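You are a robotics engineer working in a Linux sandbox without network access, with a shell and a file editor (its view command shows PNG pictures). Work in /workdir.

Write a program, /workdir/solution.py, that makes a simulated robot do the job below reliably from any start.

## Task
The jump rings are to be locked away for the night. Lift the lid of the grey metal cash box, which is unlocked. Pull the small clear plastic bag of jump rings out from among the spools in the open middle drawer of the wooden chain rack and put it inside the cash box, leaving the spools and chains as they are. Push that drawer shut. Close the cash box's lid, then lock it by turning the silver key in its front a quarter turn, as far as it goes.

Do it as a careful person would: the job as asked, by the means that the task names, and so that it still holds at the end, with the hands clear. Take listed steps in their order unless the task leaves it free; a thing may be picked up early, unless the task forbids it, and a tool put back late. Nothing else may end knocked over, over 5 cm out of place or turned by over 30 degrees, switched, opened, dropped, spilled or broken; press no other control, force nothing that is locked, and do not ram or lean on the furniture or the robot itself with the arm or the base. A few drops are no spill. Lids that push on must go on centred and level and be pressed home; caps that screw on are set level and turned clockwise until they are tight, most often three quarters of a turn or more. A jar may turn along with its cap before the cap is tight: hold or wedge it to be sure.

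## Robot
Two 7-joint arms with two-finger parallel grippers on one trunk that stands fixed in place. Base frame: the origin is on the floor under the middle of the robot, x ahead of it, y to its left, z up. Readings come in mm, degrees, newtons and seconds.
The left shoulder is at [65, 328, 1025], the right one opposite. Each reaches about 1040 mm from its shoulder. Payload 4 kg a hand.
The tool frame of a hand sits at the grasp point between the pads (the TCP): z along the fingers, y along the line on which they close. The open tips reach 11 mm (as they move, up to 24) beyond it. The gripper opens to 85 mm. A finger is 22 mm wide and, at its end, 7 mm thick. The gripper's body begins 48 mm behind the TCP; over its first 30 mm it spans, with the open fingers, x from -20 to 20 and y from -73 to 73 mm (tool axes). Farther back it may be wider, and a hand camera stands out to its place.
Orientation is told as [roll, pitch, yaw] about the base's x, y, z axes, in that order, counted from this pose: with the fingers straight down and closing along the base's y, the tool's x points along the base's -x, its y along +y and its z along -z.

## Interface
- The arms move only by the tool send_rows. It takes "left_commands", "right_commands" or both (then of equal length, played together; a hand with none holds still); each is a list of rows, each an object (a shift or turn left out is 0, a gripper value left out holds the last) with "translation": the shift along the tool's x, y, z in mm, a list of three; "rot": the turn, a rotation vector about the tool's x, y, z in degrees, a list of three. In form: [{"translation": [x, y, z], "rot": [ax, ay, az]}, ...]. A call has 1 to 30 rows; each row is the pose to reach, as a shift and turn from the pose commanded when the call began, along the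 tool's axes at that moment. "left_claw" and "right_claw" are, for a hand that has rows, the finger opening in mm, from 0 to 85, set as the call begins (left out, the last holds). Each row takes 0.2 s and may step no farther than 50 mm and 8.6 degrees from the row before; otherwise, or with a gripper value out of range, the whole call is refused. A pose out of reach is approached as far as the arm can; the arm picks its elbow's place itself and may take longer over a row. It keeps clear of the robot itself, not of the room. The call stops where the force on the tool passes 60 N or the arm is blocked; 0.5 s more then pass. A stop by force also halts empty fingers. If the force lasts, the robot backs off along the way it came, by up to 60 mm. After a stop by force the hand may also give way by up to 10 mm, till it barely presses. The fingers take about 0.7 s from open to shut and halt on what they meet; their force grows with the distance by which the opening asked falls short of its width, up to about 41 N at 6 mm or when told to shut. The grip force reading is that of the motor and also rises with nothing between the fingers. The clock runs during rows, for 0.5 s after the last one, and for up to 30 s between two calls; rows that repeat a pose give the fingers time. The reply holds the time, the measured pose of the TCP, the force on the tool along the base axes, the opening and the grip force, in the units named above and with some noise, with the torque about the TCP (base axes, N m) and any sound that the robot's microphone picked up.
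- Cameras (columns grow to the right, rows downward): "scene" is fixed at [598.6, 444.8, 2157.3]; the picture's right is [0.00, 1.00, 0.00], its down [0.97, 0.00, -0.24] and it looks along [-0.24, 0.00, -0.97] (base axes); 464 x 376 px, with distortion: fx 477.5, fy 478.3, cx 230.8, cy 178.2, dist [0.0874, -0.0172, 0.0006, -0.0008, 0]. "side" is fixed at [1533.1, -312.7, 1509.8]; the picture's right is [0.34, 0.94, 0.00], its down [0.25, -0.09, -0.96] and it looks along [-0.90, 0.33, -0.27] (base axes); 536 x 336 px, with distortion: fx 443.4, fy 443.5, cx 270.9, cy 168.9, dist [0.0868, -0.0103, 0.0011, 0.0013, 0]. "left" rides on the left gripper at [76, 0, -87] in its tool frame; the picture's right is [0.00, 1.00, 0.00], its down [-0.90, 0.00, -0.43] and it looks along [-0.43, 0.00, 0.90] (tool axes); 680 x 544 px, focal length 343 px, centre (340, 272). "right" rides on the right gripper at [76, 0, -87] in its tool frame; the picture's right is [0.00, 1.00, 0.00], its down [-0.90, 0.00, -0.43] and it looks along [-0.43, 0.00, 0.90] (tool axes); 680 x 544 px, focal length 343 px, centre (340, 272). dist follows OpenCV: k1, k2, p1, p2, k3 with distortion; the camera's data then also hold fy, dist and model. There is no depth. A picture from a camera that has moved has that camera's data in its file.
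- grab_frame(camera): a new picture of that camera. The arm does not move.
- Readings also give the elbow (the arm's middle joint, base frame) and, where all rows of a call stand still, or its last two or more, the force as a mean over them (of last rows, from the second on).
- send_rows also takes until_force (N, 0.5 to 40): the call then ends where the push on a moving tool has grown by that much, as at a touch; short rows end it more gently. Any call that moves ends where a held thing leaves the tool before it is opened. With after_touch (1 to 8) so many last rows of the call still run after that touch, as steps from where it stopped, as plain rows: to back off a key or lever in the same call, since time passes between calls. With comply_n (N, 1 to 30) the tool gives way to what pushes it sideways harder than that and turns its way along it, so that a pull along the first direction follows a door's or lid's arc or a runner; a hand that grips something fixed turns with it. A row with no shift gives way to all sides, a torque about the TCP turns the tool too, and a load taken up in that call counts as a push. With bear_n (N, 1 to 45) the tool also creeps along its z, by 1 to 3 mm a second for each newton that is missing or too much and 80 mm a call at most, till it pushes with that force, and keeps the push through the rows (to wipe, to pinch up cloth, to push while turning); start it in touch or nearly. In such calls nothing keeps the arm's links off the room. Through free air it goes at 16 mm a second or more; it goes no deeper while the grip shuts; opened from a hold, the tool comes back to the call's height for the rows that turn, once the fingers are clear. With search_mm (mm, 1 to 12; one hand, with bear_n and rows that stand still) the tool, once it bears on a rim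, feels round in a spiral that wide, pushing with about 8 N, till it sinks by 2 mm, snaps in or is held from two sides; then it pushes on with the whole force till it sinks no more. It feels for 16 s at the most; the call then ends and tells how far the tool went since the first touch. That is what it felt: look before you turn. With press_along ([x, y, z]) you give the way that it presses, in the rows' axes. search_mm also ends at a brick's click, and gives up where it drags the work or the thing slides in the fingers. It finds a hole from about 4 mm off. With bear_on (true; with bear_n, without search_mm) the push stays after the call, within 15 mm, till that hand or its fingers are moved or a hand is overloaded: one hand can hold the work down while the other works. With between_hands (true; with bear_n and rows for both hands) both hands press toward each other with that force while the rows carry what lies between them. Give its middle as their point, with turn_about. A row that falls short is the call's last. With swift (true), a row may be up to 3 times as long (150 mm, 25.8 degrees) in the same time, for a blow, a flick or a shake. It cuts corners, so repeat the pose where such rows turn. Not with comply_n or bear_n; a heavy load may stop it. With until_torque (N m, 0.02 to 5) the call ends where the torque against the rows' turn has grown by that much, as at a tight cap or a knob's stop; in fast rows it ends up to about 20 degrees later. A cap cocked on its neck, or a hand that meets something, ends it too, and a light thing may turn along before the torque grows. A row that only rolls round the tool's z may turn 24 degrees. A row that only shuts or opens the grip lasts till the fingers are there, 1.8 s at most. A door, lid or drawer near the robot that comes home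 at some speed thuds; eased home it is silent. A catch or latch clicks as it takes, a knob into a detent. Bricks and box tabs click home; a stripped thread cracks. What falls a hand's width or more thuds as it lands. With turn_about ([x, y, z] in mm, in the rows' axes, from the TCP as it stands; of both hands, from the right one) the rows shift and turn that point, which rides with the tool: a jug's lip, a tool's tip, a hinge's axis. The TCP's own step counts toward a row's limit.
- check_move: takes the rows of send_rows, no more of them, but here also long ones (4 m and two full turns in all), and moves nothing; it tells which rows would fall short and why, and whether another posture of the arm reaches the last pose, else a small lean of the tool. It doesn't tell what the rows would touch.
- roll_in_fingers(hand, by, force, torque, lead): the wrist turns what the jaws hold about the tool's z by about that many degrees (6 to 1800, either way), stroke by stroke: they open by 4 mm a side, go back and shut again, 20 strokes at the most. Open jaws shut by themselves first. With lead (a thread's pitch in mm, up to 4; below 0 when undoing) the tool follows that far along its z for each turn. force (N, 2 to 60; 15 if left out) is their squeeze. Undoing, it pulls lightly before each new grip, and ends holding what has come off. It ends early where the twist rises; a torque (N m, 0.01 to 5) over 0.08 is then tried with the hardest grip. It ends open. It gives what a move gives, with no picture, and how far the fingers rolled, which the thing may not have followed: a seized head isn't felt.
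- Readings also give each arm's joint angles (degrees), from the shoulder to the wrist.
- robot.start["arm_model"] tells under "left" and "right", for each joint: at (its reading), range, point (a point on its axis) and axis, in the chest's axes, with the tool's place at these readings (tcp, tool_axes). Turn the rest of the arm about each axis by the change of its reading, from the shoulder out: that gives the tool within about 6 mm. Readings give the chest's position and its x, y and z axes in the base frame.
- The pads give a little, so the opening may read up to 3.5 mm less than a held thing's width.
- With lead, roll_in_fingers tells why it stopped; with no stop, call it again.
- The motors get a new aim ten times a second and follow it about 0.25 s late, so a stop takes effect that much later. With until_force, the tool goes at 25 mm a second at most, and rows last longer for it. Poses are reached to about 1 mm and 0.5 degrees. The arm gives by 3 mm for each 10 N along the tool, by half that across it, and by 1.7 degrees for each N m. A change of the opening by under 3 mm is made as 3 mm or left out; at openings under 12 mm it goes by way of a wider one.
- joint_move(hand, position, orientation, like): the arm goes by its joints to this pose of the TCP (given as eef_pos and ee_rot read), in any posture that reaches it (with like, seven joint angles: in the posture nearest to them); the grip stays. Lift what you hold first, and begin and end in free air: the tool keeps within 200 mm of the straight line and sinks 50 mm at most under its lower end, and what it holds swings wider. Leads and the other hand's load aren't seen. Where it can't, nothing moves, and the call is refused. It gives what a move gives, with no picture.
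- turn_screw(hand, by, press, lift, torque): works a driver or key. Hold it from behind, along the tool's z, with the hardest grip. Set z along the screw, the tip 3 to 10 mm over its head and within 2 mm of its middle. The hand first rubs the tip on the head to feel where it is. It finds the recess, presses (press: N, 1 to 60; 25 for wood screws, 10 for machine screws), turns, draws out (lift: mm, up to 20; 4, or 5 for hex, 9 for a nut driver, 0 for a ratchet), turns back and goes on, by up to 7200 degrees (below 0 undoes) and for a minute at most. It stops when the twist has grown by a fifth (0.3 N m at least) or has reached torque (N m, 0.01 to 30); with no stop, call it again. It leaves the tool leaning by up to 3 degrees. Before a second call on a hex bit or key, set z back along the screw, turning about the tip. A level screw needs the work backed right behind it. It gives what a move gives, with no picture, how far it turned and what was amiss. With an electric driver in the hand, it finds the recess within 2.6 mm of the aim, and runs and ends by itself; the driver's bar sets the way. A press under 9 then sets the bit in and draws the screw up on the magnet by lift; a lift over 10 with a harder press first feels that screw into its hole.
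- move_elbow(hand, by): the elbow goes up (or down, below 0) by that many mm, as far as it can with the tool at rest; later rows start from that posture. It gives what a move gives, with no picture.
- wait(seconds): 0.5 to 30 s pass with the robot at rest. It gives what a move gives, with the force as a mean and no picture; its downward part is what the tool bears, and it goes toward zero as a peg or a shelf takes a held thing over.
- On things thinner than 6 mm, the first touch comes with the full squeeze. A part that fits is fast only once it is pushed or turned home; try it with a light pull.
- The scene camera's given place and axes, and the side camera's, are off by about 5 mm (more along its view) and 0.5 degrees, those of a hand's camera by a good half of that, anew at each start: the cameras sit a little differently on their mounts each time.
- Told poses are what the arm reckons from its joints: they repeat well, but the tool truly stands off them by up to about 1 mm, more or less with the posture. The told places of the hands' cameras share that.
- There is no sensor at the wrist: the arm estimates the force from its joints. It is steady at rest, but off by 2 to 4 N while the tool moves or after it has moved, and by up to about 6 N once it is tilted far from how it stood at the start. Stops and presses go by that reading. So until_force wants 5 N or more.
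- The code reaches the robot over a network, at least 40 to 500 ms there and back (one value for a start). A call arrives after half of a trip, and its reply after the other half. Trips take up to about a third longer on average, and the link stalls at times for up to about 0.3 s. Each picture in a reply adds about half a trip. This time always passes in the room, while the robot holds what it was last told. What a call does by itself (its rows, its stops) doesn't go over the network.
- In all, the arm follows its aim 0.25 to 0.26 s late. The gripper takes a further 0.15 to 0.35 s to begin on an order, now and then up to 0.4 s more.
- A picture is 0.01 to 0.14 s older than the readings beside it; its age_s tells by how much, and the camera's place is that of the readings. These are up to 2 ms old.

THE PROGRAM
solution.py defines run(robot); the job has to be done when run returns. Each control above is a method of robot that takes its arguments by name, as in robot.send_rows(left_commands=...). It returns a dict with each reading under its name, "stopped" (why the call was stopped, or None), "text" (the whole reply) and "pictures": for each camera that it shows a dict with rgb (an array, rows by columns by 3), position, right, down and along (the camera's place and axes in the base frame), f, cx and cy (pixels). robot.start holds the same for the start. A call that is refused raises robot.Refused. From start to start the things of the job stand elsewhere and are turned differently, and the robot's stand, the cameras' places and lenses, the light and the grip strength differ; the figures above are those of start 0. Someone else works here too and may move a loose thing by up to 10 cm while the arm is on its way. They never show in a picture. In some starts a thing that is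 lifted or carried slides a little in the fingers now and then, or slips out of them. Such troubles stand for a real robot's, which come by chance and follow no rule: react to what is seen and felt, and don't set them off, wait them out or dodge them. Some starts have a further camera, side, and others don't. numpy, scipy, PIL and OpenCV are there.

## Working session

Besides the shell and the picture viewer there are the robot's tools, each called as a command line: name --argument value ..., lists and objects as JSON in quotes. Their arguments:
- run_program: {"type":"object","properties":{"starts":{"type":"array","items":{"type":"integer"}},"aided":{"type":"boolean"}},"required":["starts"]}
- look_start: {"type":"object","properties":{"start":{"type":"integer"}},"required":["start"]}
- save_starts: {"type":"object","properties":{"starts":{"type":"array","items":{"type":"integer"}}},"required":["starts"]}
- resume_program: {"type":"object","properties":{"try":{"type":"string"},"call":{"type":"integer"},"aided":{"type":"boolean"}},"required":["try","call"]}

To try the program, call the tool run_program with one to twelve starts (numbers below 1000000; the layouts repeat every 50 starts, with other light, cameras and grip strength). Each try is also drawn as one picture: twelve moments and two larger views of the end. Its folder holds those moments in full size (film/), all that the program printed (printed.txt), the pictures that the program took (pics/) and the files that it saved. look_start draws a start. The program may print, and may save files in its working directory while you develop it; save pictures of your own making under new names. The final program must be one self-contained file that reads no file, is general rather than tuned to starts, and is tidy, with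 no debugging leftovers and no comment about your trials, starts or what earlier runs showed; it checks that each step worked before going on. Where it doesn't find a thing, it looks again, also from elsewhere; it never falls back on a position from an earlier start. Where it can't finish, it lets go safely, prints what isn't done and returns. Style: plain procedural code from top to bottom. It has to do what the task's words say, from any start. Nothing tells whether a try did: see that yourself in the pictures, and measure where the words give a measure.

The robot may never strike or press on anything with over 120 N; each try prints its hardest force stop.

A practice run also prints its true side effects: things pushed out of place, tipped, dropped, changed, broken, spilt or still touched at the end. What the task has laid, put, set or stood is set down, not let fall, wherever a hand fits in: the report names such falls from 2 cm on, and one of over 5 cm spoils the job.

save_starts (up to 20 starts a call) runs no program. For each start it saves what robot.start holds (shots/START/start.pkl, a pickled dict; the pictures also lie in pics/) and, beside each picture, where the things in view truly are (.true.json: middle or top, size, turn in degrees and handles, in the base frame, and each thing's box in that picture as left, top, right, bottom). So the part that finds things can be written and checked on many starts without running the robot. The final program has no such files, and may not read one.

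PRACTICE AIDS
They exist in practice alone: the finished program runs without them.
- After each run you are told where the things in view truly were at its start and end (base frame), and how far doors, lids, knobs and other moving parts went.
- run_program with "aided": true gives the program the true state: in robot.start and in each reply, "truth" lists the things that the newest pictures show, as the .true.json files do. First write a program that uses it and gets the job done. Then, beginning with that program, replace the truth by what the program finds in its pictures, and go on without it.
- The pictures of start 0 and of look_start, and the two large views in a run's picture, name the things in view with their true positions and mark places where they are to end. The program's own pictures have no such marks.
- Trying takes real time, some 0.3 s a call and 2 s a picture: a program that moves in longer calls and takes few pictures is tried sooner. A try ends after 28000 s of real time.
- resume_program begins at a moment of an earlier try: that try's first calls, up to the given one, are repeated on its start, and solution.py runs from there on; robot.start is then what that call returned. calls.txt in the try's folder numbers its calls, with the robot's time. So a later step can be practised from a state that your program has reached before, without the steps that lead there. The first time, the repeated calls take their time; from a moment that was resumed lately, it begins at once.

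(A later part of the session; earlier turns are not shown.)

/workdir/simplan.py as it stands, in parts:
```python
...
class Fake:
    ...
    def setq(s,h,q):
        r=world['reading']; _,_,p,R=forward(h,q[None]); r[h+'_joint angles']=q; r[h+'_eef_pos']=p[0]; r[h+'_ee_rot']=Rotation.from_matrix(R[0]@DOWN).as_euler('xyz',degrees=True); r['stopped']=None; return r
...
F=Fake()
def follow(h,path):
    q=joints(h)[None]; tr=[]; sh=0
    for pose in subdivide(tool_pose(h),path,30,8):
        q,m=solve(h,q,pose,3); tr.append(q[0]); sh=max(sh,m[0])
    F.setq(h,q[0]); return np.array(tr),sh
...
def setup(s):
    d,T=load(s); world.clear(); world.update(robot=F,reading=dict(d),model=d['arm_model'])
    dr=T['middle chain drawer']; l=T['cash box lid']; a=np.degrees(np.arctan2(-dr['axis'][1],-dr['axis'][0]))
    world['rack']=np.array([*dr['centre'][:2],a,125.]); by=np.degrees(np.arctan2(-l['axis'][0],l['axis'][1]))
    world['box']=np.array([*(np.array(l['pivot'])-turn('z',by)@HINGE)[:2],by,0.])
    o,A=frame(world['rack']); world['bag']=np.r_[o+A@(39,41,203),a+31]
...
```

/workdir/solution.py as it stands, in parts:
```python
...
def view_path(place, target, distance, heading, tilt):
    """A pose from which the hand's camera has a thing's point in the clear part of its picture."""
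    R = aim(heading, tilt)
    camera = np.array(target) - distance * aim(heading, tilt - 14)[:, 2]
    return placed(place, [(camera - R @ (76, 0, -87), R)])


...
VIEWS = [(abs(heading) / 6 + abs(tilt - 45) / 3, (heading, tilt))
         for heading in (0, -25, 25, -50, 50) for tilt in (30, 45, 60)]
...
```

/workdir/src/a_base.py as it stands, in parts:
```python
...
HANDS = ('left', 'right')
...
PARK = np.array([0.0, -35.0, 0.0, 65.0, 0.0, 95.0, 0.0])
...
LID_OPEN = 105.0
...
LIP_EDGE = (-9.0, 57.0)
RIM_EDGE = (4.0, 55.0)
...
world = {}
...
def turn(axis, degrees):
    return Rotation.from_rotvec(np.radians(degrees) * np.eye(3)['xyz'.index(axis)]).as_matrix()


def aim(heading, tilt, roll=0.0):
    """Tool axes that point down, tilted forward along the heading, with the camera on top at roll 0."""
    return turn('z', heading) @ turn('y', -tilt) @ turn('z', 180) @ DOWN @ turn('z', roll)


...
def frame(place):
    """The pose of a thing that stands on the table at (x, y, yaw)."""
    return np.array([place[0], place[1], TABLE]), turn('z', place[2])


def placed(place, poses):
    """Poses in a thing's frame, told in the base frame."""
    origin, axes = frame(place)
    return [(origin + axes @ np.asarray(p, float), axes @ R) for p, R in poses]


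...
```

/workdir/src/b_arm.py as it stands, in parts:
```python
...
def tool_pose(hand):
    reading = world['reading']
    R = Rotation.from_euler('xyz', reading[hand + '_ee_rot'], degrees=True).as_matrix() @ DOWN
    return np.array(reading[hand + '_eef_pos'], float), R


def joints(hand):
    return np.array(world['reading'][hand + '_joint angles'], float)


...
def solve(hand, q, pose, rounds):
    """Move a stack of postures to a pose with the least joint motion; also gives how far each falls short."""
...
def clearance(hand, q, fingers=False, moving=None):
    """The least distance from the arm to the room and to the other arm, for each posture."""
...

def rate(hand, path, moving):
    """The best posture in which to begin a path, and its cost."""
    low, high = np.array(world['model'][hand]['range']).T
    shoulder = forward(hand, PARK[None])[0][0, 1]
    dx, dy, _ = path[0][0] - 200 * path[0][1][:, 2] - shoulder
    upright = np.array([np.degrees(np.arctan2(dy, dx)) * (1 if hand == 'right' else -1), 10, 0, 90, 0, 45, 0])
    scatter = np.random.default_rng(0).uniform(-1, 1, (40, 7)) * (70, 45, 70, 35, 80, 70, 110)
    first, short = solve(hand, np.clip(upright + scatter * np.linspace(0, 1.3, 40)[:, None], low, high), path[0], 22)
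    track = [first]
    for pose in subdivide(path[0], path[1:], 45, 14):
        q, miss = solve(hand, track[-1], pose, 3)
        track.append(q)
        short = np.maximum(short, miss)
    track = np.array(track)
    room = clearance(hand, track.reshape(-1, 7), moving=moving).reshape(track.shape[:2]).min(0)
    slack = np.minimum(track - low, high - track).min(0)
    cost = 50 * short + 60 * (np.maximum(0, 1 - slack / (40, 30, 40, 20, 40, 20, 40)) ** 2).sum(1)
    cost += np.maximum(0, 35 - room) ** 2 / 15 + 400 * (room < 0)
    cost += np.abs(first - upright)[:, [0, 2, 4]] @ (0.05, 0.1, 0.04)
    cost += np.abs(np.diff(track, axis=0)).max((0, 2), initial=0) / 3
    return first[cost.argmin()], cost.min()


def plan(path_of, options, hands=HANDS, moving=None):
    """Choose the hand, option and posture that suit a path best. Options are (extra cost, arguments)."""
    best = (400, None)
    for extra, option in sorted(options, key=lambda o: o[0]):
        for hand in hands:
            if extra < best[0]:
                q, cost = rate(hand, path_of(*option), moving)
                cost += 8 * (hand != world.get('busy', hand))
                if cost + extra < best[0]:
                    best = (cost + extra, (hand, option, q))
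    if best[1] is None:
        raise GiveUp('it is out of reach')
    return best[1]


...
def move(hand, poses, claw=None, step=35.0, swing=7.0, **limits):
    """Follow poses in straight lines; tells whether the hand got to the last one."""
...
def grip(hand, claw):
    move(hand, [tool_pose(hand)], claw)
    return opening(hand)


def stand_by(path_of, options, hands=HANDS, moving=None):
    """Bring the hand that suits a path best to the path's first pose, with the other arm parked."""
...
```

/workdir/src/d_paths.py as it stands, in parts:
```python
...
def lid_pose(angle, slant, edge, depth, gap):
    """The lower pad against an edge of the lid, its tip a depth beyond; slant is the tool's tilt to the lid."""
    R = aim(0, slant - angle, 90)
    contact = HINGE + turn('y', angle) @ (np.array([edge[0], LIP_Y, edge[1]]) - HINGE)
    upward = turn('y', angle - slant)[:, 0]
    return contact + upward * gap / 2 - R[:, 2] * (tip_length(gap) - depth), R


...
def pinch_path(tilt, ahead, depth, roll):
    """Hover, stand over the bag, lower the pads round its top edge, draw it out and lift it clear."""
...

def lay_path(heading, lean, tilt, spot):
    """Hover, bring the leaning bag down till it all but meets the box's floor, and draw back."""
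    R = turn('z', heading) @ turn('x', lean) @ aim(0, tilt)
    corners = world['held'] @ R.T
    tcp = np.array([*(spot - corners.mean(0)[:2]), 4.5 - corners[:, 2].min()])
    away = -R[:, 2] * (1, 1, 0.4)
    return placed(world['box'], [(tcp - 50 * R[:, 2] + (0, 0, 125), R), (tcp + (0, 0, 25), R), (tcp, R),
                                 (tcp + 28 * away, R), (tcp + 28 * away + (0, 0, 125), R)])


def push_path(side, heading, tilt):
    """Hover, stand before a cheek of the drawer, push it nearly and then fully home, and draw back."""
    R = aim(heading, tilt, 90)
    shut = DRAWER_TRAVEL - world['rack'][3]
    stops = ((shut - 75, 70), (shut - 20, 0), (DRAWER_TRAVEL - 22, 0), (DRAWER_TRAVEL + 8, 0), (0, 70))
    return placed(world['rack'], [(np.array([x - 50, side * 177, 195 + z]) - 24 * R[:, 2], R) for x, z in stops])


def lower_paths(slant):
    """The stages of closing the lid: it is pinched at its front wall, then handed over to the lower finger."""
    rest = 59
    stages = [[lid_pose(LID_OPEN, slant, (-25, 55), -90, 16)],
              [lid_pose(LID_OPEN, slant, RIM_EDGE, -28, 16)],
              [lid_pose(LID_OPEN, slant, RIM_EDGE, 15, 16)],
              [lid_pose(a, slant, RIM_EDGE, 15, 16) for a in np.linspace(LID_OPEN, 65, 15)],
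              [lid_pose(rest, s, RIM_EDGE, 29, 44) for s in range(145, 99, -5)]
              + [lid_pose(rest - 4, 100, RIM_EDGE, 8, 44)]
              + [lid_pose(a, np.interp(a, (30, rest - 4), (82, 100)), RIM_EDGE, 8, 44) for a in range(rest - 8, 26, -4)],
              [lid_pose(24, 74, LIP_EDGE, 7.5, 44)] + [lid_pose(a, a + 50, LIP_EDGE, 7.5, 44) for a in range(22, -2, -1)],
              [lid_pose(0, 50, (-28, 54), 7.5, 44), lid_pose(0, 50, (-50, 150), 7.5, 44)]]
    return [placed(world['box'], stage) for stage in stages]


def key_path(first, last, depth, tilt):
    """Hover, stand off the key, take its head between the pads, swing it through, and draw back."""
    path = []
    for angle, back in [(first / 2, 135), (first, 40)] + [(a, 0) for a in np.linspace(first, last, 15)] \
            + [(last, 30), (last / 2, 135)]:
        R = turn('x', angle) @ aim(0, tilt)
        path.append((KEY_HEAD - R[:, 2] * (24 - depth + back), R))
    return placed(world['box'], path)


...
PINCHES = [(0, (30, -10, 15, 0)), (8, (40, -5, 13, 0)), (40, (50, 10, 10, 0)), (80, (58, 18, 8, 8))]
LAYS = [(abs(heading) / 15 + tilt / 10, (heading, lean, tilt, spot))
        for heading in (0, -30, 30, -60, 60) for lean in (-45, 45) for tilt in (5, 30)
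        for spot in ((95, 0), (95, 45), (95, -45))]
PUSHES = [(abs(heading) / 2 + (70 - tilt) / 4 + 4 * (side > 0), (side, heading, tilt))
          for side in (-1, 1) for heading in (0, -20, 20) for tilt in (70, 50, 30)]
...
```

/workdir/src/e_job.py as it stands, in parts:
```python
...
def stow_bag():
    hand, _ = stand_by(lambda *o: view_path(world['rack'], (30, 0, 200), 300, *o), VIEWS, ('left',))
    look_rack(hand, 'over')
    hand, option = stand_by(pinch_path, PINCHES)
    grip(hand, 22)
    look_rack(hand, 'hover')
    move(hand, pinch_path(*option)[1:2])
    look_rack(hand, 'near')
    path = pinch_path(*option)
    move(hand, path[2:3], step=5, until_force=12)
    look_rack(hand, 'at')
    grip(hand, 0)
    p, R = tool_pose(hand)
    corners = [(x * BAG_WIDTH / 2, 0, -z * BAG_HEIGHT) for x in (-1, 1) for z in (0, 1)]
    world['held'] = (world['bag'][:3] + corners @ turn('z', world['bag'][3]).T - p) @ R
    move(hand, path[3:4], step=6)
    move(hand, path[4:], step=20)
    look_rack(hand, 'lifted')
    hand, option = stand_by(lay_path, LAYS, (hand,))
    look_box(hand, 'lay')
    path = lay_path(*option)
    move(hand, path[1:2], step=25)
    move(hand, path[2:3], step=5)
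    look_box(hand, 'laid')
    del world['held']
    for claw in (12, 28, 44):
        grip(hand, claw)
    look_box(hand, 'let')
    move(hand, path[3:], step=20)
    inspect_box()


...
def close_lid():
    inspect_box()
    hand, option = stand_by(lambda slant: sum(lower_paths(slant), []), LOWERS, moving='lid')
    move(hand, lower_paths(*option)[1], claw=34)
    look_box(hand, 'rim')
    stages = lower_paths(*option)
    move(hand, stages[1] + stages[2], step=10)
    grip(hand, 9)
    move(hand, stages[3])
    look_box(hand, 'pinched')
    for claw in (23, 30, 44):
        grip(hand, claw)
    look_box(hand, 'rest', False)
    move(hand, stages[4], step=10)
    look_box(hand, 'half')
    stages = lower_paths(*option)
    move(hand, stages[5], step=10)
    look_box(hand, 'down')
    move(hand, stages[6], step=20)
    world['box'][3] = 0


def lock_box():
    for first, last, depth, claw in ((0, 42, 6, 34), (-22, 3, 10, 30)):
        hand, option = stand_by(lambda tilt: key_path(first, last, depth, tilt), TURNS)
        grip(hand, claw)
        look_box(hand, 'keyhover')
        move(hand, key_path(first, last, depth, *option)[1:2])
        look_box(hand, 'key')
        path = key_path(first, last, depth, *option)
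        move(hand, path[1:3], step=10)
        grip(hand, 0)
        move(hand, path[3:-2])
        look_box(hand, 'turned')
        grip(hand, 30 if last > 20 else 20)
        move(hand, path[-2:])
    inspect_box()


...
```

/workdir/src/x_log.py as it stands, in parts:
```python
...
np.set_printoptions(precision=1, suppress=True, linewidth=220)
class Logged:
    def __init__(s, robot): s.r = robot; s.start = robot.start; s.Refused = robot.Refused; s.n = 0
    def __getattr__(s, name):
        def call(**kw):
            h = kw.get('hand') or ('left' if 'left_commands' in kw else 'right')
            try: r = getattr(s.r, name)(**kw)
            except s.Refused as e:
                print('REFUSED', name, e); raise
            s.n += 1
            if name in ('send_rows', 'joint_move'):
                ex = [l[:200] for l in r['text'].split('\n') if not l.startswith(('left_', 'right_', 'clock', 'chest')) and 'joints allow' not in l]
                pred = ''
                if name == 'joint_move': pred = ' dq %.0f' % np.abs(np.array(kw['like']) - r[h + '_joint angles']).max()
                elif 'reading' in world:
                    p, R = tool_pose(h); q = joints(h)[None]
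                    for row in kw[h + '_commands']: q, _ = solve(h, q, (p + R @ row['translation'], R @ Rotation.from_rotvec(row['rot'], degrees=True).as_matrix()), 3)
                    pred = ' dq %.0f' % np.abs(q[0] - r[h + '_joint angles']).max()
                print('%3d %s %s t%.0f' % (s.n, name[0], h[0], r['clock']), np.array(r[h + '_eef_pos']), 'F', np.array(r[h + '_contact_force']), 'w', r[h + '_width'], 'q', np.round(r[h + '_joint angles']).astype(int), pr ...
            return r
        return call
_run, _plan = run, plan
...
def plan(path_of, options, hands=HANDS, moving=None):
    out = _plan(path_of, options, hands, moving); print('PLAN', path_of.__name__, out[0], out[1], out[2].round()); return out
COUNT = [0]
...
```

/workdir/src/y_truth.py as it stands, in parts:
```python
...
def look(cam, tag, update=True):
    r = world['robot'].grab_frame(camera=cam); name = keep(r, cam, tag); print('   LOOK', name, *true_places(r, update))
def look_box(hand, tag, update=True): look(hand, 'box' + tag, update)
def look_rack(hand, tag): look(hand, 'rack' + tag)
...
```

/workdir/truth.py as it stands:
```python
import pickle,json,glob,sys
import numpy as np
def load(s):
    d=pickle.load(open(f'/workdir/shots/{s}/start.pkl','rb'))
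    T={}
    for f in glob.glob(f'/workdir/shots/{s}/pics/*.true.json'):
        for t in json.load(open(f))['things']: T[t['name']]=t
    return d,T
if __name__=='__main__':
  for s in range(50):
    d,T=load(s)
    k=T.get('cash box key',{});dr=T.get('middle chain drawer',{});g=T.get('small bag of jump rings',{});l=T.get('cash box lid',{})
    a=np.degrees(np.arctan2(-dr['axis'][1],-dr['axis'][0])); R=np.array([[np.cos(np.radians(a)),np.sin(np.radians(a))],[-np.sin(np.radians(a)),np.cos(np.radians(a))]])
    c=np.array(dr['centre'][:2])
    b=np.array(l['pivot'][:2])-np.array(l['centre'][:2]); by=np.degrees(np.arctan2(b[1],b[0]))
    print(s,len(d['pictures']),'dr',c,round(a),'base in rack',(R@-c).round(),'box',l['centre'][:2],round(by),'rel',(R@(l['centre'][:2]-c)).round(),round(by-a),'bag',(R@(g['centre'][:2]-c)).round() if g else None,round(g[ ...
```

```bash
cd /workdir; python - <<'E'
import re
p='src/d_paths.py'; s=open(p).read()
a=s.index('def lay_path'); b=s.index('def push_path')
s=s[:a]+'''def lay_path(heading, lean, tilt, aside):
    """Hover, bring the leaning bag down till it all but meets the box's floor, and draw back."""
    R = turn('z', heading) @ turn('x', lean) @ aim(0, tilt)
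    corners = world['held'] @ R.T
    knuckle = min(R @ (0, 58, -45), R @ (0, -58, -45), key=lambda point: point[2])
    tcp = np.array([*((92, aside) - (corners.mean(0) + knuckle)[:2] / 2), 5 - corners[:, 2].min()])
    away = -R[:, 2] * (1, 1, 0.6)
    return placed(world['box'], [(tcp - 40 * R[:, 2] + (0, 0, 115), R), (tcp + (0, 0, 25), R), (tcp, R),
                                 (tcp + 24 * away, R), (tcp + 24 * away + (0, 0, 125), R)])


def carry_path(hand, *option):
    """From over the drawer, along the rack's front and round its corner, on to the path that lays the bag down."""
    (p, R), path = tool_pose(hand), lay_path(*option)
    origin, axes = frame(world['rack'])
    here, there = (p - origin) @ axes, (path[0][0] - origin) @ axes
    corner = origin + axes @ (min(here[0], there[0]), np.clip(there[1], -290, 290), max(here[2], there[2]))
    spin = Rotation.from_matrix(R.T @ path[0][1]).as_rotvec()
    return [(p, R), (corner, R @ Rotation.from_rotvec(0.4 * spin).as_matrix())] + path


'''+s[b:]
a=s.index('def lower_paths'); b=s.index('def key_path')
s=s[:a]+'''def lower_paths(slant):
    """The stages of closing the lid: it is pinched at its front wall, then handed over to the lower finger."""
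    def along(angles, slants, edge, depths, gap, n):
        return [lid_pose(a, s, edge, d, gap) for a, s, d in zip(*(np.linspace(*e, n) for e in (angles, slants, depths)))]

    stages = [[lid_pose(LID_OPEN, slant, (-25, 55), -90, 16)],
              [lid_pose(LID_OPEN, slant, RIM_EDGE, -28, 16)],
              [lid_pose(LID_OPEN, slant, RIM_EDGE, 15, 16)],
              along((LID_OPEN, 65), (slant, 147), RIM_EDGE, (15, 15), 16, 15),
              along((62, 62), (142, 134), RIM_EDGE, (18, 14), 24, 3),
              along((57, 55), (126, 100), RIM_EDGE, (19, 9), 44, 7) + along((51, 27), (97, 80), RIM_EDGE, (9, 8), 44, 7),
              along((24, -1), (74, 49), LIP_EDGE, (7.5, 7.5), 44, 24),
              [lid_pose(0, 50, (-28, 54), 7.5, 44), lid_pose(0, 50, (-50, 150), 7.5, 44)]]
    return [placed(world['box'], stage) for stage in stages]


'''+s[b:]
a=s.index('LAYS = '); b=s.index('PUSHES = ')
s=s[:a]+'''LAYS = [(abs(heading) / 15 + tilt / 10 + abs(aside) / 10, (heading * side, 42 * side, tilt, aside))
        for heading, tilt in ((-30, 5), (0, 5), (30, 5), (0, 30), (30, 30), (55, 30))
        for side in (-1, 1) for aside in (0, -30, 30)]
'''+s[b:]
open(p,'w').write(s)

p='src/b_arm.py'; s=open(p).read()
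s=s.replace('''def rate(hand, path, moving):
    """The best posture in which to begin a path, and its cost."""''','''def rate(hand, path, moving=None, onward=False):
    """The best posture in which to begin a path, or onward the present one, and its cost."""''')
s=s.replace('''    first, short = solve(hand, np.clip(upright + scatter * np.linspace(0, 1.3, 40)[:, None], low, high), path[0], 22)
''','''    seeds = joints(hand)[None] if onward else upright + scatter * np.linspace(0, 1.3, 40)[:, None]
    first, short = solve(hand, np.clip(seeds, low, high), path[0], 22)
''')
open(p,'w').write(s)
E
cat > simcarry.py <<'E'
from simplan import *
import simplan
simplan.VERB=False
for s in range(50):
    setup(s)
    for h in HANDS: F.setq(h,PARK.copy())
    world['box'][3]=105
    h,o,q=plan(pinch_path,PINCHES); F.setq(h,q); follow(h,pinch_path(*o))
    p,R=pinch_path(*o)[2]; b=world['bag']
    world['held']=(b[:3]+np.array([[x,0,z] for x in(-21,21) for z in (0,-63)])@turn('z',b[3]).T-p)@R
    t=time.process_time()
    c,opt=min((e+rate(h,carry_path(h,*op),onward=True)[1],op) for e,op in LAYS)
    path=carry_path(h,*opt)
    tr,sh=follow(h,path[:3]); room=clearance(h,tr,True).min(); tr2,sh2=follow(h,path[3:])
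    print(s,h,o,'carry',round(c),opt,'room %.0f %.0f short %.1f'%(room,clearance(h,tr2).min(),max(sh,sh2)),np.vstack([tr,tr2]).min(0),np.vstack([tr,tr2]).max(0),'%.1f'%(time.process_time()-t))
E
python simcarry.py
```

```text
0 left (30, -10, 15, 0) carry 17 (30, -42, 5, 0) room 19 28 short 0.1 [-82. -19. -56.  80. -40.   9. -45.] [-62.   8.   1. 127.  -1.  88.   2.] 0.7
1 left (30, -10, 15, 0) carry 10 (0, -42, 30, 0) room 20 47 short 0.0 [  2.   5. -24.  57.   7.   3. -67.] [ 27.  30.  -3. 100.  22.  85. -34.] 0.7
2 left (30, -10, 15, 0) carry 9 (0, -42, 30, 0) room 20 47 short 0.0 [  2.   5. -23.  57.   9.   4. -67.] [ 28.  32.  -3.  97.  22.  85. -34.] 0.7
3 left (30, -10, 15, 0) carry 8 (0, -42, 30, 0) room 20 47 short 0.0 [  10.    7.  -16.   49.   21.   17. -100.] [ 43.  43.  -4.  77.  35.  88. -41.] 0.7
4 left (30, -10, 15, 0) carry 13 (0, -42, 30, -30) room 20 47 short 0.0 [ 11.  14. -16.  40.  10.  10. -68.] [ 36.  39.  -0.  85.  22.  89. -39.] 0.7
5 left (30, -10, 15, 0) carry 7080 (0, -42, 30, 0) room 20 47 short 137.5 [ 16.  24. -11.   2.  12.  27. -69.] [ 41.  56.  -0.  51.  22. 116. -42.] 0.7
6 left (30, -10, 15, 0) carry 8 (0, -42, 30, 0) room 19 47 short 0.0 [ 11.  14. -23.  40.   4.  24. -57.] [ 33.  53.  -0.  60.  20.  89. -39.] 0.7
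7 left (30, -10, 15, 0) carry 12 (30, -42, 5, 0) room 19 28 short 0.0 [ -6.  -2. -25.  62.  -8.  14. -72.] [ 18.  23.  -1. 105.  17.  88. -25.] 0.7
8 left (40, -5, 13, 0) carry 21540 (0, -42, 30, 30) room -31 -10 short 411.1 [ 17.  35. -11.   2. -14.  41. -47.] [ 32.  71.   5.  33.  27. 117. -29.] 0.7
9 left (30, -10, 15, 0) carry 13 (30, -42, 5, 0) room 19 28 short 0.0 [ 18.   9. -22.  28.   4.  34. -74.] [ 42.  47.  -3.  63.  24. 101. -48.] 0.7
10 left (30, -10, 15, 0) carry 8 (0, -42, 30, 0) room 20 47 short 0.0 [-30.   8. -34.  43. -29.   6. -30.] [ -4.  32.   0. 102.   0.  85.  -1.] 0.7
11 left (30, -10, 15, 0) carry 7527 (0, -42, 30, 0) room 20 47 short 142.5 [ 16.  24. -12.   2.  11.  21. -68.] [ 41.  53.  -0.  62.  22. 117. -41.] 0.7
12 left (58, 18, 8, 8) carry 25616 (0, -42, 30, 0) room -30 -46 short 511.2 [ 14.  31. -17.   2. -34.  33. -36.] [ 38.  91.  -1.  45.   2. 117.   7.] 0.7
13 left (30, -10, 15, 0) carry 8 (0, -42, 30, 0) room 20 47 short 0.0 [ 18.   9. -16.  40.  24.  20. -90.] [ 45.  48.  -3.  67.  30.  91. -48.] 0.7
14 left (30, -10, 15, 0) carry 3789 (-30, -42, 30, 30) room -50 -55 short 91.9 [ 22.  16. -37.   2.  -8.  52. -59.] [ 50.  68.   0.  52.  27. 114.  -4.] 0.7
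15 left (30, -10, 15, 0) carry 10 (0, -42, 30, 0) room 20 47 short 0.0 [ 10.   7. -17.  49.  21.   6. -99.] [ 43.  33.   2.  95.  34.  88. -42.] 0.7
16 left (30, -10, 15, 0) carry 8 (0, -42, 30, 0) room 19 47 short 0.0 [  4.  13. -23.  48.   1.  12. -57.] [ 27.  41.  -1.  83.  17.  86. -33.] 0.7
17 left (30, -10, 15, 0) carry 8 (0, -42, 30, 0) room 20 47 short 0.0 [-13.   3. -27.  64.  -6.   5. -51.] [ 12.  33.  -1.  99.  12.  81. -18.] 0.7
18 left (30, -10, 15, 0) carry 9 (0, -42, 30, 0) room 20 47 short 0.0 [  2.   5. -22.  57.  12.   6. -71.] [ 28.  34.  -3.  94.  24.  85. -34.] 0.7
19 left (30, -10, 15, 0) carry 11 (30, -42, 5, 0) room 19 28 short 0.0 [ -6.  -2. -27.  62.  -9.  18. -68.] [ 17.  29.  -1.  97.  16.  88. -25.] 0.7
20 left (30, -10, 15, 0) carry 8 (0, -42, 30, 0) room 20 47 short 0.0 [  2.   5. -24.  57.   9.   7. -65.] [ 27.  36.  -3.  91.  21.  85. -34.] 0.7
21 left (40, -5, 13, 0) carry 30180 (0, -42, 30, 30) room -38 -46 short 616.0 [ 17.  35.   0.   2. -34.  55. -74.] [ 34.  88.  23.  26.  27. 117. -34.] 0.7
22 left (30, -10, 15, 0) carry 9 (0, -42, 30, 0) room 19 35 short 0.0 [ 18.   9. -24.  41.  12.  13. -69.] [ 41.  43.  -3.  79.  25.  91. -48.] 0.7
23 left (40, -5, 13, 0) carry 25 (0, -42, 30, 30) room 19 44 short 0.1 [ 12.  23. -21.  15.  10.  29. -59.] [ 34.  57.  -1.  50.  27.  93. -42.] 0.7
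24 left (30, -10, 15, 0) carry 9 (0, -42, 30, 0) room 20 47 short 0.0 [  2.   5. -19.  57.  18.   5. -87.] [ 34.  32.  -3.  96.  26.  85. -34.] 0.7
25 left (30, -10, 15, 0) carry 792 (-30, -42, 30, -30) room 19 -18 short 6.6 [ 22.  19. -33.   2.   0.  30. -56.] [ 44.  55.  -2.  58.  25. 108. -27.] 0.7
26 left (30, -10, 15, 0) carry 7 (0, -42, 30, 0) room 20 47 short 0.0 [ -4.   4. -18.  62.  13.   8. -94.] [ 37.  35.  -1.  92.  31.  83. -26.] 0.7
27 left (30, -10, 15, 0) carry 11 (30, -42, 5, 0) room 19 28 short 0.0 [ -6.  -2. -28.  62. -12.  19. -66.] [ 17.  29.  -1.  97.  15.  88. -25.] 0.7
28 left (30, -10, 15, 0) carry 9 (30, -42, 5, 0) room 19 28 short 0.0 [ -6.  -2. -29.  61. -11.  23. -64.] [ 16.  33.  -1.  91.  13.  88. -25.] 0.7
29 left (30, -10, 15, 0) carry 5620 (0, -42, 30, 0) room 19 43 short 113.2 [ 16.  24. -21.   2.   4.  27. -57.] [ 39.  56.  -0.  54.  22. 112. -41.] 0.7
30 left (30, -10, 15, 0) carry 11 (30, -42, 5, 0) room 19 28 short 0.0 [ -4.   5. -21.  55.  -7.  19. -70.] [ 22.  30.  -1.  94.  17.  88. -26.] 0.7
31 left (30, -10, 15, 0) carry 18 (30, -42, 5, 0) room 19 26 short 0.0 [ 18.   9. -25.  28.   2.  40. -69.] [ 41.  52.  -3.  61.  24. 101. -48.] 0.7
32 left (30, -10, 15, 0) carry 7 (0, -42, 30, 0) room 19 47 short 0.0 [ -3.  12. -30.  53.  -8.  23. -45.] [ 21.  49.   0.  70.  13.  85. -23.] 0.8
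33 left (30, -10, 15, 0) carry 9 (0, -42, 30, 0) room 20 47 short 0.0 [   2.    5.  -18.   57.   18.    9. -108.] [ 45.  34.   3.  92.  40.  85. -34.] 0.7
34 left (30, -10, 15, 0) carry 660 (-30, -42, 30, -30) room 19 -6 short 3.1 [ 24.  19. -30.   2.   3.  30. -58.] [ 45.  57.  -2.  54.  25. 108. -34.] 0.7
35 left (30, -10, 15, 0) carry 9 (0, -42, 30, 0) room 20 47 short 0.0 [  18.    9.  -13.   39.   24.   18. -106.] [ 47.  42.  -0.  77.  37.  93. -48.] 0.7
36 left (58, 18, 8, 8) carry 27522 (0, 42, 30, -30) room -30 -46 short 540.1 [ 14.  29.  -1.   2. -49.  33.  -9.] [ 56.  89.  83.  54.  25. 117.  31.] 0.8
37 left (30, -10, 15, 0) carry 8 (0, -42, 30, 0) room 20 47 short 0.0 [  4.  13. -11.  48.  17.  14. -92.] [ 41.  41.  -0.  80.  27.  86. -33.] 0.8
38 left (40, -5, 13, 0) carry 22 (0, -42, 30, 0) room 19 44 short 0.1 [ 12.  23. -21.  15.   9.  28. -58.] [ 34.  57.  -1.  51.  27.  93. -42.] 0.8
39 left (50, 10, 10, 0) carry 28367 (0, -42, 30, -30) room -38 -46 short 574.7 [ 24.  32. -23.   2. -25.  46. -36.] [ 54.  94.   1.  42.  11. 117. -13.] 0.8
40 left (30, -10, 15, 0) carry 8 (0, -42, 30, 0) room 20 47 short 0.0 [  4.  13. -17.  48.  10.  11. -66.] [ 29.  39.  -1.  84.  20.  86. -33.] 0.8
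41 left (58, 18, 8, 8) carry 27411 (0, 42, 30, 0) room -30 -46 short 544.1 [ 14.  29.  -1.   2. -53.  33. -10.] [ 56.  90.  87.  54.  25. 117.  30.] 0.8
42 left (30, -10, 15, 0) carry 6063 (0, -42, 30, 30) room 20 47 short 286.6 [ 16.  24. -13.   2.   7.  38. -60.] [ 42.  69.  -0.  40.  22. 113. -41.] 0.8
43 left (30, -10, 15, 0) carry 7 (0, -42, 30, 0) room 19 47 short 0.0 [  4.  13. -24.  48.   1.  16. -56.] [ 27.  45.  -1.  75.  17.  86. -33.] 0.8
44 left (30, -10, 15, 0) carry 13 (0, -42, 30, -30) room 20 45 short 0.0 [ 18.   9. -16.  40.  23.  12. -91.] [ 44.  40.  -3.  82.  29.  92. -48.] 0.8
45 left (30, -10, 15, 0) carry 13 (30, -42, 5, -30) room 19 28 short 0.0 [  2.   6. -28.  47. -10.  34. -63.] [ 26.  42.  -3.  74.  18.  92. -34.] 0.8
46 left (30, -10, 15, 0) carry 23 (-30, 42, 5, 0) room 17 28 short 0.0 [-135.  -53.  -99.   67.  -12.   71.   -2.] [-96. -13.   0.  87.  -2.  98.  21.] 0.8
47 left (40, -5, 13, 0) carry 21460 (0, -42, 30, 30) room -31 -21 short 408.4 [ 17.  35. -11.   2. -15.  42. -46.] [ 32.  71.   5.  33.  27. 117. -27.] 0.8
48 left (40, -5, 13, 0) carry 7728 (0, -42, 30, 0) room 19 44 short 86.0 [  6.  31. -19.   2.   4.  31. -52.] [ 28.  59.   0.  47.  23. 108. -33.] 0.8
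49 left (30, -10, 15, 0) carry 8 (0, -42, 30, 0) room 20 47 short 0.0 [ 11.  14. -11.  39.  19.  19. -83.] [ 38.  47.  -0.  68.  23.  89. -39.] 0.8
```

```bash
cd /workdir; python - <<'E'
p='src/d_paths.py'; s=open(p).read()
s=s.replace("def carry_path(hand, *option):","def carry_path(hand, back, *option):")
s=s.replace("""    corner = origin + axes @ (min(here[0], there[0]), np.clip(there[1], -290, 290), max(here[2], there[2]))
""","""    corner = origin + axes @ (here[0] - back, np.clip(there[1], -280, 280), here[2] - back / 5)
""")
s=s.replace("PUSHES = ","CARRIES = [(extra + back / 4, (back, *option)) for extra, option in LAYS for back in (0, 70, 150)]\nPUSHES = ")
open(p,'w').write(s)
E
sed -i 's/for e,op in LAYS/for e,op in CARRIES/; s/for s in range(50)/for s in (5,8,11,12,14,21,25,29,34,36,39,41,42,47,48,31)/' simcarry.py; python simcarry.py
```

```text
5 left (30, -10, 15, 0) carry 28 (70, 0, -42, 30, 0) room 8 47 short 0.0 [ 16.  22. -14.  31.  15.  27. -71.] [ 42.  56.  -0.  51.  23.  94. -42.] 2.3
8 left (40, -5, 13, 0) carry 10421 (150, 0, -42, 30, 30) room 3 -10 short 214.4 [ 17.  24. -24.   2.   2.  41. -69.] [ 43.  71.   1.  49.  27.  89. -35.] 2.3
11 left (30, -10, 15, 0) carry 26 (70, 0, -42, 30, 0) room 8 47 short 0.0 [ 16.  22. -14.  40.  13.  21. -71.] [ 43.  51.  -0.  62.  23.  94. -41.] 2.3
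12 left (58, 18, 8, 8) carry 25616 (0, 0, -42, 30, 0) room -30 -46 short 511.2 [ 14.  31. -17.   2. -34.  33. -36.] [ 38.  91.  -1.  44.   2. 117.   7.] 2.4
14 left (30, -10, 15, 0) carry 97 (70, 0, -42, 30, -30) room 7 4 short 0.0 [ 34.  16. -21.  28.  13.  29. -77.] [ 57.  58.   0.  52.  27.  97. -56.] 2.3
21 left (40, -5, 13, 0) carry 21471 (150, 0, -42, 30, 30) room -25 -34 short 397.9 [ 17.  24. -18.   2.   1.  52. -69.] [ 43.  81.   1.  49.  27.  89. -40.] 2.4
25 left (30, -10, 15, 0) carry 26 (70, 0, -42, 30, 0) room 8 47 short 0.0 [ 24.  19. -12.  38.  23.  18. -91.] [ 51.  46.  -2.  71.  29.  95. -50.] 2.2
29 left (30, -10, 15, 0) carry 27 (70, 0, -42, 30, 0) room 7 43 short 0.0 [ 16.  22. -21.  35.   5.  27. -64.] [ 40.  56.  -0.  54.  22.  94. -41.] 2.3
34 left (30, -10, 15, 0) carry 26 (70, 0, -42, 30, 0) room 8 47 short 0.0 [ 24.  19. -10.  38.  25.  23. -98.] [ 52.  49.  -2.  65.  31.  95. -50.] 2.3
36 left (58, 18, 8, 8) carry 27549 (0, 0, 42, 30, -30) room -30 -46 short 540.4 [ 14.  29.  -1.   2. -49.  33.  -8.] [ 56.  89.  82.  54.  25. 117.  31.] 2.4
39 left (50, 10, 10, 0) carry 28343 (70, 0, -42, 30, -30) room -33 -46 short 572.9 [ 24.  20. -23.   2. -24.  46. -35.] [ 54.  94.   1.  59.  11. 117. -10.] 2.4
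41 left (58, 18, 8, 8) carry 27428 (0, 0, 42, 30, 0) room -31 -46 short 543.0 [ 14.  30.  -1.   2. -54.  33. -10.] [ 55.  90.  89.  53.  25. 117.  30.] 2.3
42 left (30, -10, 15, 0) carry 3393 (0, 0, -42, 30, 30) room 19 47 short 286.5 [ 16.  24. -14.   2.   8.  38. -60.] [ 42.  69.  -0.  40.  22. 104. -41.] 2.4
47 left (40, -5, 13, 0) carry 12043 (70, 0, -42, 30, 30) room 5 -21 short 188.0 [ 17.  34. -25.   2.   1.  41. -58.] [ 38.  68.   1.  33.  27.  90. -33.] 2.3
48 left (40, -5, 13, 0) carry 30 (70, 0, -42, 30, 30) room 6 44 short 0.0 [  6.  26. -21.  32.   3.  28. -57.] [ 29.  56.   0.  52.  23.  81. -33.] 2.3
31 left (30, -10, 15, 0) carry 16 (0, 30, -42, 5, 0) room 19 27 short 0.0 [ 18.   9. -25.  30.   1.  40. -69.] [ 39.  52.  -3.  61.  24.  99. -48.] 2.3
```

```bash
cd /workdir; sed -i 's/, here\[2\] - back \/ 5)/, here[2])/' src/d_paths.py; python simplan.py v 8 12 21 36 39 41 42 47 14 | grep -E "^[0-9]|lay|lower"
```

```text
8 [721. 259.  -0. 125.] [ 743. -163.    1.    0.]
    lay FAIL
   lower  right (163,)                       cost  10 trav  91 (2) room  92 short 0.1 [   6.   16.  -10.   32.    9.  -26. -135.] [  43.   51.   50.  101.   33.   48. -106.] 1.5s
12 [905.  98. -45. 125.] [ 602. -218.  -38.    0.]
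    lay FAIL
   lower  right (170,)                       cost  10 trav  89 (2) room  92 short 0.0 [  -3.   14.  -35.   84. -125.  -79.  -42.] [ 13.  26. -24. 111. -77. -57.   8.] 1.5s
21 [721. 259.  -0. 125.] [ 724. -269.    1.    0.]
    lay FAIL
   lower  right (163,)                       cost   6 trav  91 (2) room  92 short 0.0 [ -12.   13.  -15.   44.    5.  -31. -103.] [  5.  45.   7. 107.  15.  43. -94.] 1.5s
36 [905.  98. -45. 125.] [ 633. -218.  -55.    0.]
    lay FAIL
   lower  right (163,)                       cost  10 trav  91 (2) room  92 short 0.0 [  -2.   27.  -34.   65. -120.  -94.  -36.] [ 19.  34. -22.  94. -87. -76.   3.] 1.5s
39 [834.  27. -45. 125.] [ 517. -306.  -54.    0.]
    lay FAIL
   lower  right (170,)                       cost  14 trav  89 (2) room  92 short 0.0 [ -31.    8.  -60.   97. -125.  -97.  -47.] [ -5.  23. -47. 121. -85. -68.  -2.] 1.5s
41 [905.  98. -45. 125.] [ 611. -233.  -53.    0.]
    lay FAIL
   lower  right (163,)                       cost  12 trav  91 (2) room  92 short 0.0 [ -14.   26.  -51.   71. -114.  -99.  -40.] [  8.  34. -38. 101. -82. -79.   0.] 1.7s
42 [621. 259.  -0. 125.] [ 642. -330.    1.    0.]
    lay FAIL
   lower  right (155,)                       cost   9 trav  92 (2) room  92 short 0.1 [-47.   4. -52.  55. -35. -35. -77.] [ -5.  36.   4. 119.  -5.  51. -44.] 1.5s
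47 [721. 259.  -0. 125.] [ 751. -143.    1.    0.]
    lay FAIL
   lower  right (170,)                       cost   8 trav  89 (2) room  92 short 0.1 [  11.   18.   -4.   42.    7.  -23. -132.] [  45.   49.   50.   99.   28.   49. -108.] 1.5s
14 [521. 159.  -0. 125.] [ 565. -279.   -6.    0.]
   lay    left  (0, -42, 30, -30)            cost  22 trav  30 (2) room  29 short 0.0 [ 59.  55.  59.  30. -82.  47. -34.] [ 65.  64.  65.  51. -74.  61. -15.] 1.2s
   lower  right (163,)                       cost  27 trav  76 (2) room  92 short 0.0 [ -71.   40. -121.   85.  -99.  -75.  -15.] [-43.  53. -95. 132. -38. -61.  32.] 1.4s
```

```bash
cd /workdir; python - <<'E'
p='src/d_paths.py'; s=open(p).read()
a=s.index('    corners = world[\'held\'] @ R.T'); b=s.index('def carry_path')
s=s[:a]+'''    corners = world['held'] @ R.T
    knuckles = [R @ (x, y, -55) for x in (-25, 25) for y in (-62, 62) if R[2, 1] * y < 0]
    span = np.vstack([corners, knuckles])[:, :2]
    tcp = np.array([*((85, aside) - (span.min(0) + span.max(0)) / 2), 5 - corners[:, 2].min()])
    away = -14 * R[:, 2] + (0, 0, 8)
    return placed(world['box'], [(tcp - 70 * R[:, 2] + (0, 0, 90), R), (tcp + (0, 0, 40), R), (tcp, R),
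                                 (tcp + away, R), (tcp - 50 * R[:, 2] + (0, 0, 110), R)])


'''+s[b:]
a=s.index('LAYS = '); b=s.index('CARRIES = ')
s=s[:a]+'''LAYS = [(extra + abs(aside) / 10, (heading * side, 42 * side, tilt, aside))
        for extra, heading, tilt in ((0, 0, 5), (2, 30, 30), (3, 0, 30), (3, 30, 5), (3, -30, 5), (5, 55, 30),
                                     (20, -20, 40), (30, -35, 35))
        for side in (-1, 1) for aside in (0, -35, 35)]
'''+s[b:]
open(p,'w').write(s)
E
cat >> simcarry.py <<'E'
    R=turn('z',opt[1])@turn('x',opt[2])@aim(0,opt[3]); sp=np.vstack([world['held']@R.T,[R @ (x, y, -55) for x in (-25, 25) for y in (-62, 62) if R[2, 1] * y < 0]]); print('     span',np.ptp(sp,axis=0), end=' ')
    try: hh,oo,qq=plan(lay_path,LAYS,(h,)); print('free',oo,round(rate(h,lay_path(*oo))[1]))
    except GiveUp: print('FAIL')
E
python simcarry.py
```

```text
5 left (30, -10, 15, 0) carry 25 (70, 0, -42, 30, 0) room 16 48 short 0.0 [ 16.  23. -13.  36.  15.  28. -71.] [ 43.  56.  -0.  49.  23.  94. -42.] 2.6
     span [ 83. 136.  58.] free (0, -42, 30, 0) 4
8 left (40, -5, 13, 0) carry 64 (150, 20, -42, 40, 0) room 17 35 short 0.0 [ 17.  27.  -4.  26.  27.  33. -94.] [ 50.  63.   1.  45.  34.  89. -40.] 2.7
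     span [121. 125.  58.] free (20, -42, 40, 0) 6
11 left (30, -10, 15, 0) carry 26 (70, 0, -42, 30, 0) room 16 48 short 0.0 [ 16.  23. -14.  36.  13.  22. -71.] [ 43.  50.  -0.  61.  23.  94. -41.] 2.7
     span [ 83. 136.  58.] free (0, -42, 30, 0) 3
12 left (58, 18, 8, 8) carry 23 (0, 20, -42, 40, 0) room 15 34 short 0.0 [ 14.  27. -13.  40. -18.  20. -27.] [39. 55.  6. 57.  4. 42.  7.] 2.6
     span [ 88. 138.  56.] free (20, -42, 40, 0) 4
14 left (30, -10, 15, 0) carry 47 (70, 20, -42, 40, 0) room 16 34 short 0.0 [  34.   16.   -4.   29.   27.   31. -118.] [ 63.  54.   5.  56.  46. 100. -58.] 2.7
     span [131. 120.  57.] free (0, -42, 30, -35) 12
21 left (40, -5, 13, 0) carry 6205 (150, 20, -42, 40, 35) room 17 35 short 129.5 [ 17.  27.  -3.   2.  27.  46. -92.] [ 50.  75.   1.  42.  34.  89. -40.] 2.8
     span [121. 125.  58.] FAIL
25 left (30, -10, 15, 0) carry 30 (70, 0, -42, 30, -35) room 16 48 short 0.0 [ 24.  19. -12.  33.  25.  24. -91.] [ 51.  49.  -2.  61.  29.  96. -50.] 2.6
     span [ 83. 136.  58.] free (0, -42, 30, 0) 4
29 left (30, -10, 15, 0) carry 27 (70, 0, -42, 30, 0) room 16 43 short 0.0 [ 16.  23. -22.  37.   4.  28. -63.] [ 40.  55.  -0.  53.  22.  94. -41.] 2.7
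     span [ 83. 136.  58.] free (0, -42, 30, 0) 4
34 left (30, -10, 15, 0) carry 27 (70, 0, -42, 30, 0) room 16 48 short 0.0 [ 24.  19. -10.  33.  25.  24. -97.] [ 52.  48.  -2.  63.  31.  96. -50.] 2.7
     span [ 83. 136.  58.] free (0, -42, 30, 0) 4
36 left (58, 18, 8, 8) carry 24 (0, -20, 42, 40, 0) room 15 42 short 0.0 [14. 24. -7. 40.  2. 24.  1.] [47. 56.  8. 65. 26. 38. 31.] 2.7
     span [ 89. 125.  64.] free (-20, 42, 40, 0) 4
39 left (50, 10, 10, 0) carry 23 (0, 20, -42, 40, 0) room 15 39 short 0.0 [ 24.  27. -23.  41. -11.  25. -30.] [ 42.  58.   1.  52.  11.  52. -13.] 2.7
     span [ 99. 131.  61.] free (20, -42, 40, 0) 4
41 left (58, 18, 8, 8) carry 23 (0, 20, -42, 40, 0) room 16 34 short 0.0 [ 14.  28. -21.  33. -22.  33. -13.] [33. 62. -0. 52.  2. 50.  7.] 2.7
     span [ 88. 138.  56.] free (-20, 42, 40, 0) 4
42 left (30, -10, 15, 0) carry 53 (70, 0, -42, 30, 35) room 16 48 short 0.1 [ 16.  23. -17.  14.  11.  39. -66.] [ 41.  67.  -0.  41.  22.  95. -41.] 2.7
     span [ 83. 136.  58.] free (0, -42, 30, 35) 28
47 left (40, -5, 13, 0) carry 64 (150, 20, -42, 40, 0) room 17 35 short 0.0 [ 17.  27.  -4.  26.  27.  31. -93.] [ 50.  61.   1.  47.  34.  89. -40.] 2.5
     span [121. 125.  58.] free (20, -42, 40, 0) 5
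48 left (40, -5, 13, 0) carry 25 (70, 0, -42, 30, 0) room 14 51 short 0.0 [  6.  26. -20.  35.   4.  32. -57.] [ 29.  58.   0.  46.  23.  82. -33.] 2.5
     span [ 79. 140.  63.] free (0, -42, 30, 0) 4
31 left (30, -10, 15, 0) carry 11 (0, 30, -42, 5, 0) room 19 30 short 0.0 [ 18.   9. -24.  30.  -0.  39. -69.] [ 39.  51.  -3.  61.  24.  99. -48.] 2.6
     span [ 97. 139.  61.] free (30, -42, 5, 0) 6
```

```bash
cd /workdir; python - <<'E'
p='src/d_paths.py'; s=open(p).read()
s=s.replace("(20, -20, 40), (30, -35, 35))","(10, 0, 42), (20, -20, 40), (20, 10, 52))")
open(p,'w').write(s)
E
sed -i 's/for s in (5,.*/for s in (8,14,21,42,47,48,12,36,39,41):/' simcarry.py; python simcarry.py
```

```text
8 left (40, -5, 13, 0) carry 38 (70, 0, -42, 42, 0) room 16 34 short 0.0 [ 17.  33. -17.  24.  15.  22. -64.] [ 41.  61.   1.  48.  27.  89. -40.] 2.7
     span [ 91. 135.  58.] free (0, -42, 42, 0) 3
14 left (30, -10, 15, 0) carry 37 (70, 0, -42, 42, -35) room 16 32 short 0.0 [ 34.  16. -12.  37.  27.  17. -89.] [ 60.  54.   0.  59.  34.  97. -58.] 2.7
     span [104. 134.  57.] free (0, -42, 42, 0) 6
21 left (40, -5, 13, 0) carry 40 (70, 0, -42, 42, 35) room 16 34 short 0.0 [ 17.  33. -14.  22.  18.  28. -67.] [ 41.  66.   1.  40.  27.  89. -40.] 3.0
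     span [ 91. 135.  58.] free (0, -42, 42, 35) 8
42 left (30, -10, 15, 0) carry 21 (0, 0, -42, 42, 0) room 21 32 short 0.0 [ 16.  24.  -6.  20.  22.  31. -81.] [ 49.  67.  -0.  40.  26.  95. -41.] 3.2
     span [104. 134.  57.] free (0, -42, 42, 35) 5
47 left (40, -5, 13, 0) carry 40 (70, 0, -42, 42, -35) room 16 34 short 0.0 [ 17.  33. -17.  24.  15.  26. -64.] [ 41.  64.   1.  43.  27.  89. -40.] 2.9
     span [ 91. 135.  58.] free (0, -42, 42, 0) 6
48 left (40, -5, 13, 0) carry 25 (0, 0, -42, 42, -35) room 20 34 short 0.0 [  6.  30.  -8.  23.  19.  19. -73.] [ 33.  57.   0.  53.  23.  83. -33.] 2.9
     span [ 91. 135.  58.] free (0, -42, 30, 0) 4
12 left (58, 18, 8, 8) carry 14 (0, 0, -42, 42, 0) room 16 31 short 0.0 [ 14.  28. -26.  38. -25.  33. -10.] [31. 61. -1. 52.  2. 50.  7.] 2.8
     span [ 68. 142.  56.] free (0, -42, 42, 0) 6
36 left (58, 18, 8, 8) carry 14 (0, 0, 42, 42, 0) room 15 40 short 0.0 [ 14.  27.  -1.  32.   2.  30. -10.] [60. 61. 16. 60. 31. 51.  7.] 2.9
     span [ 68. 133.  64.] free (0, 42, 42, 0) 6
39 left (50, 10, 10, 0) carry 17 (0, 0, -42, 42, 0) room 15 37 short 0.0 [ 24.  29. -31.  21. -18.  46. -19.] [37. 67.  1. 47. 11. 62.  6.] 2.9
     span [ 76. 138.  60.] free (0, -42, 42, 0) 9
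41 left (58, 18, 8, 8) carry 14 (0, 0, 42, 42, 0) room 15 40 short 0.0 [ 14.  27.  -1.  30.   2.  30. -11.] [63. 62. 17. 60. 32. 55.  7.] 2.9
     span [ 68. 133.  64.] free (0, 42, 42, 0) 6
```

```bash
cd /workdir; python - <<'E'
p='src/b_arm.py'; s=open(p).read()
s=s.replace("def plan(path_of, options, hands=HANDS, moving=None):","def plan(path_of, options, hands=HANDS, moving=None, onward=False):")
s=s.replace("q, cost = rate(hand, path_of(*option), moving)","q, cost = rate(hand, path_of(*option), moving, onward)")
open(p,'w').write(s)
p='src/e_job.py'; s=open(p).read()
s=s.replace("""    hand, _ = stand_by(lambda *o: view_path(world['rack'], (30, 0, 200), 300, *o), VIEWS, ('left',))
    look_rack(hand, 'over')
""","""    def pair(heading, tilt):
        return [view_path(world['rack'], (30, 0, 200), 290, heading + turned, tilt)[0] for turned in (-12, 12)]
    hand, option = stand_by(pair, VIEWS)
    look_rack(hand, 'over')
    move(hand, pair(*option)[1:])
    look_rack(hand, 'over2')
""")
s=s.replace("""    look_rack(hand, 'at')
""","")
s=s.replace("""    hand, option = stand_by(lay_path, LAYS, (hand,))
    look_box(hand, 'lay')
    path = lay_path(*option)
""","""    _, option, _ = plan(lambda *o: carry_path(hand, *o), CARRIES, (hand,), onward=True)
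    move(hand, carry_path(hand, *option)[1:3], step=25, swing=5)
    look_box(hand, 'lay')
    path = lay_path(*option[1:])
""")
s=s.replace("""    look_box(hand, 'laid')
    del world['held']
    for claw in (12, 28, 44):""","""    del world['held']
    for claw in (12, 26):""")
s=s.replace("""    look_box(hand, 'pinched')
    for claw in (23, 30, 44):
        grip(hand, claw)
    look_box(hand, 'rest', False)
    move(hand, stages[4], step=10)
    look_box(hand, 'half')
    stages = lower_paths(*option)
    move(hand, stages[5], step=10)
    look_box(hand, 'down')
    move(hand, stages[6], step=20)
""","""    grip(hand, 24)
    move(hand, stages[4], step=10)
    grip(hand, 44)
    look_box(hand, 'rest', False)
    move(hand, stages[5], step=10)
    look_box(hand, 'half')
    stages = lower_paths(*option)
    move(hand, stages[6], step=10)
    move(hand, stages[7], step=20)
""")
s=s.replace("""        look_box(hand, 'turned')
""","")
open(p,'w').write(s)
p='src/x_log.py'; s=open(p).read()
s=s.replace("class Logged:","""_print = print
def note(*a):
    with open('log.txt', 'a') as f: _print(*a, file=f)
class Logged:""").replace("print('REFUSED'","note('REFUSED'").replace("print('%3d","note('%3d").replace("print('PLAN'","note('PLAN'")
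s=s.replace("def plan(path_of, options, hands=HANDS, moving=None):\n    out = _plan(path_of, options, hands, moving)","def plan(path_of, options, hands=HANDS, moving=None, onward=False):\n    out = _plan(path_of, options, hands, moving, onward)")
open(p,'w').write(s)
p='src/y_truth.py'; s=open(p).read()
s=s.replace("print('   LOOK'","note('   LOOK'")
open(p,'w').write(s)
E
cat src/{a_base,b_arm,d_paths,e_job,x_log,y_truth}.py > solution.py; python -c "import solution"
```

```text
(no output)
```

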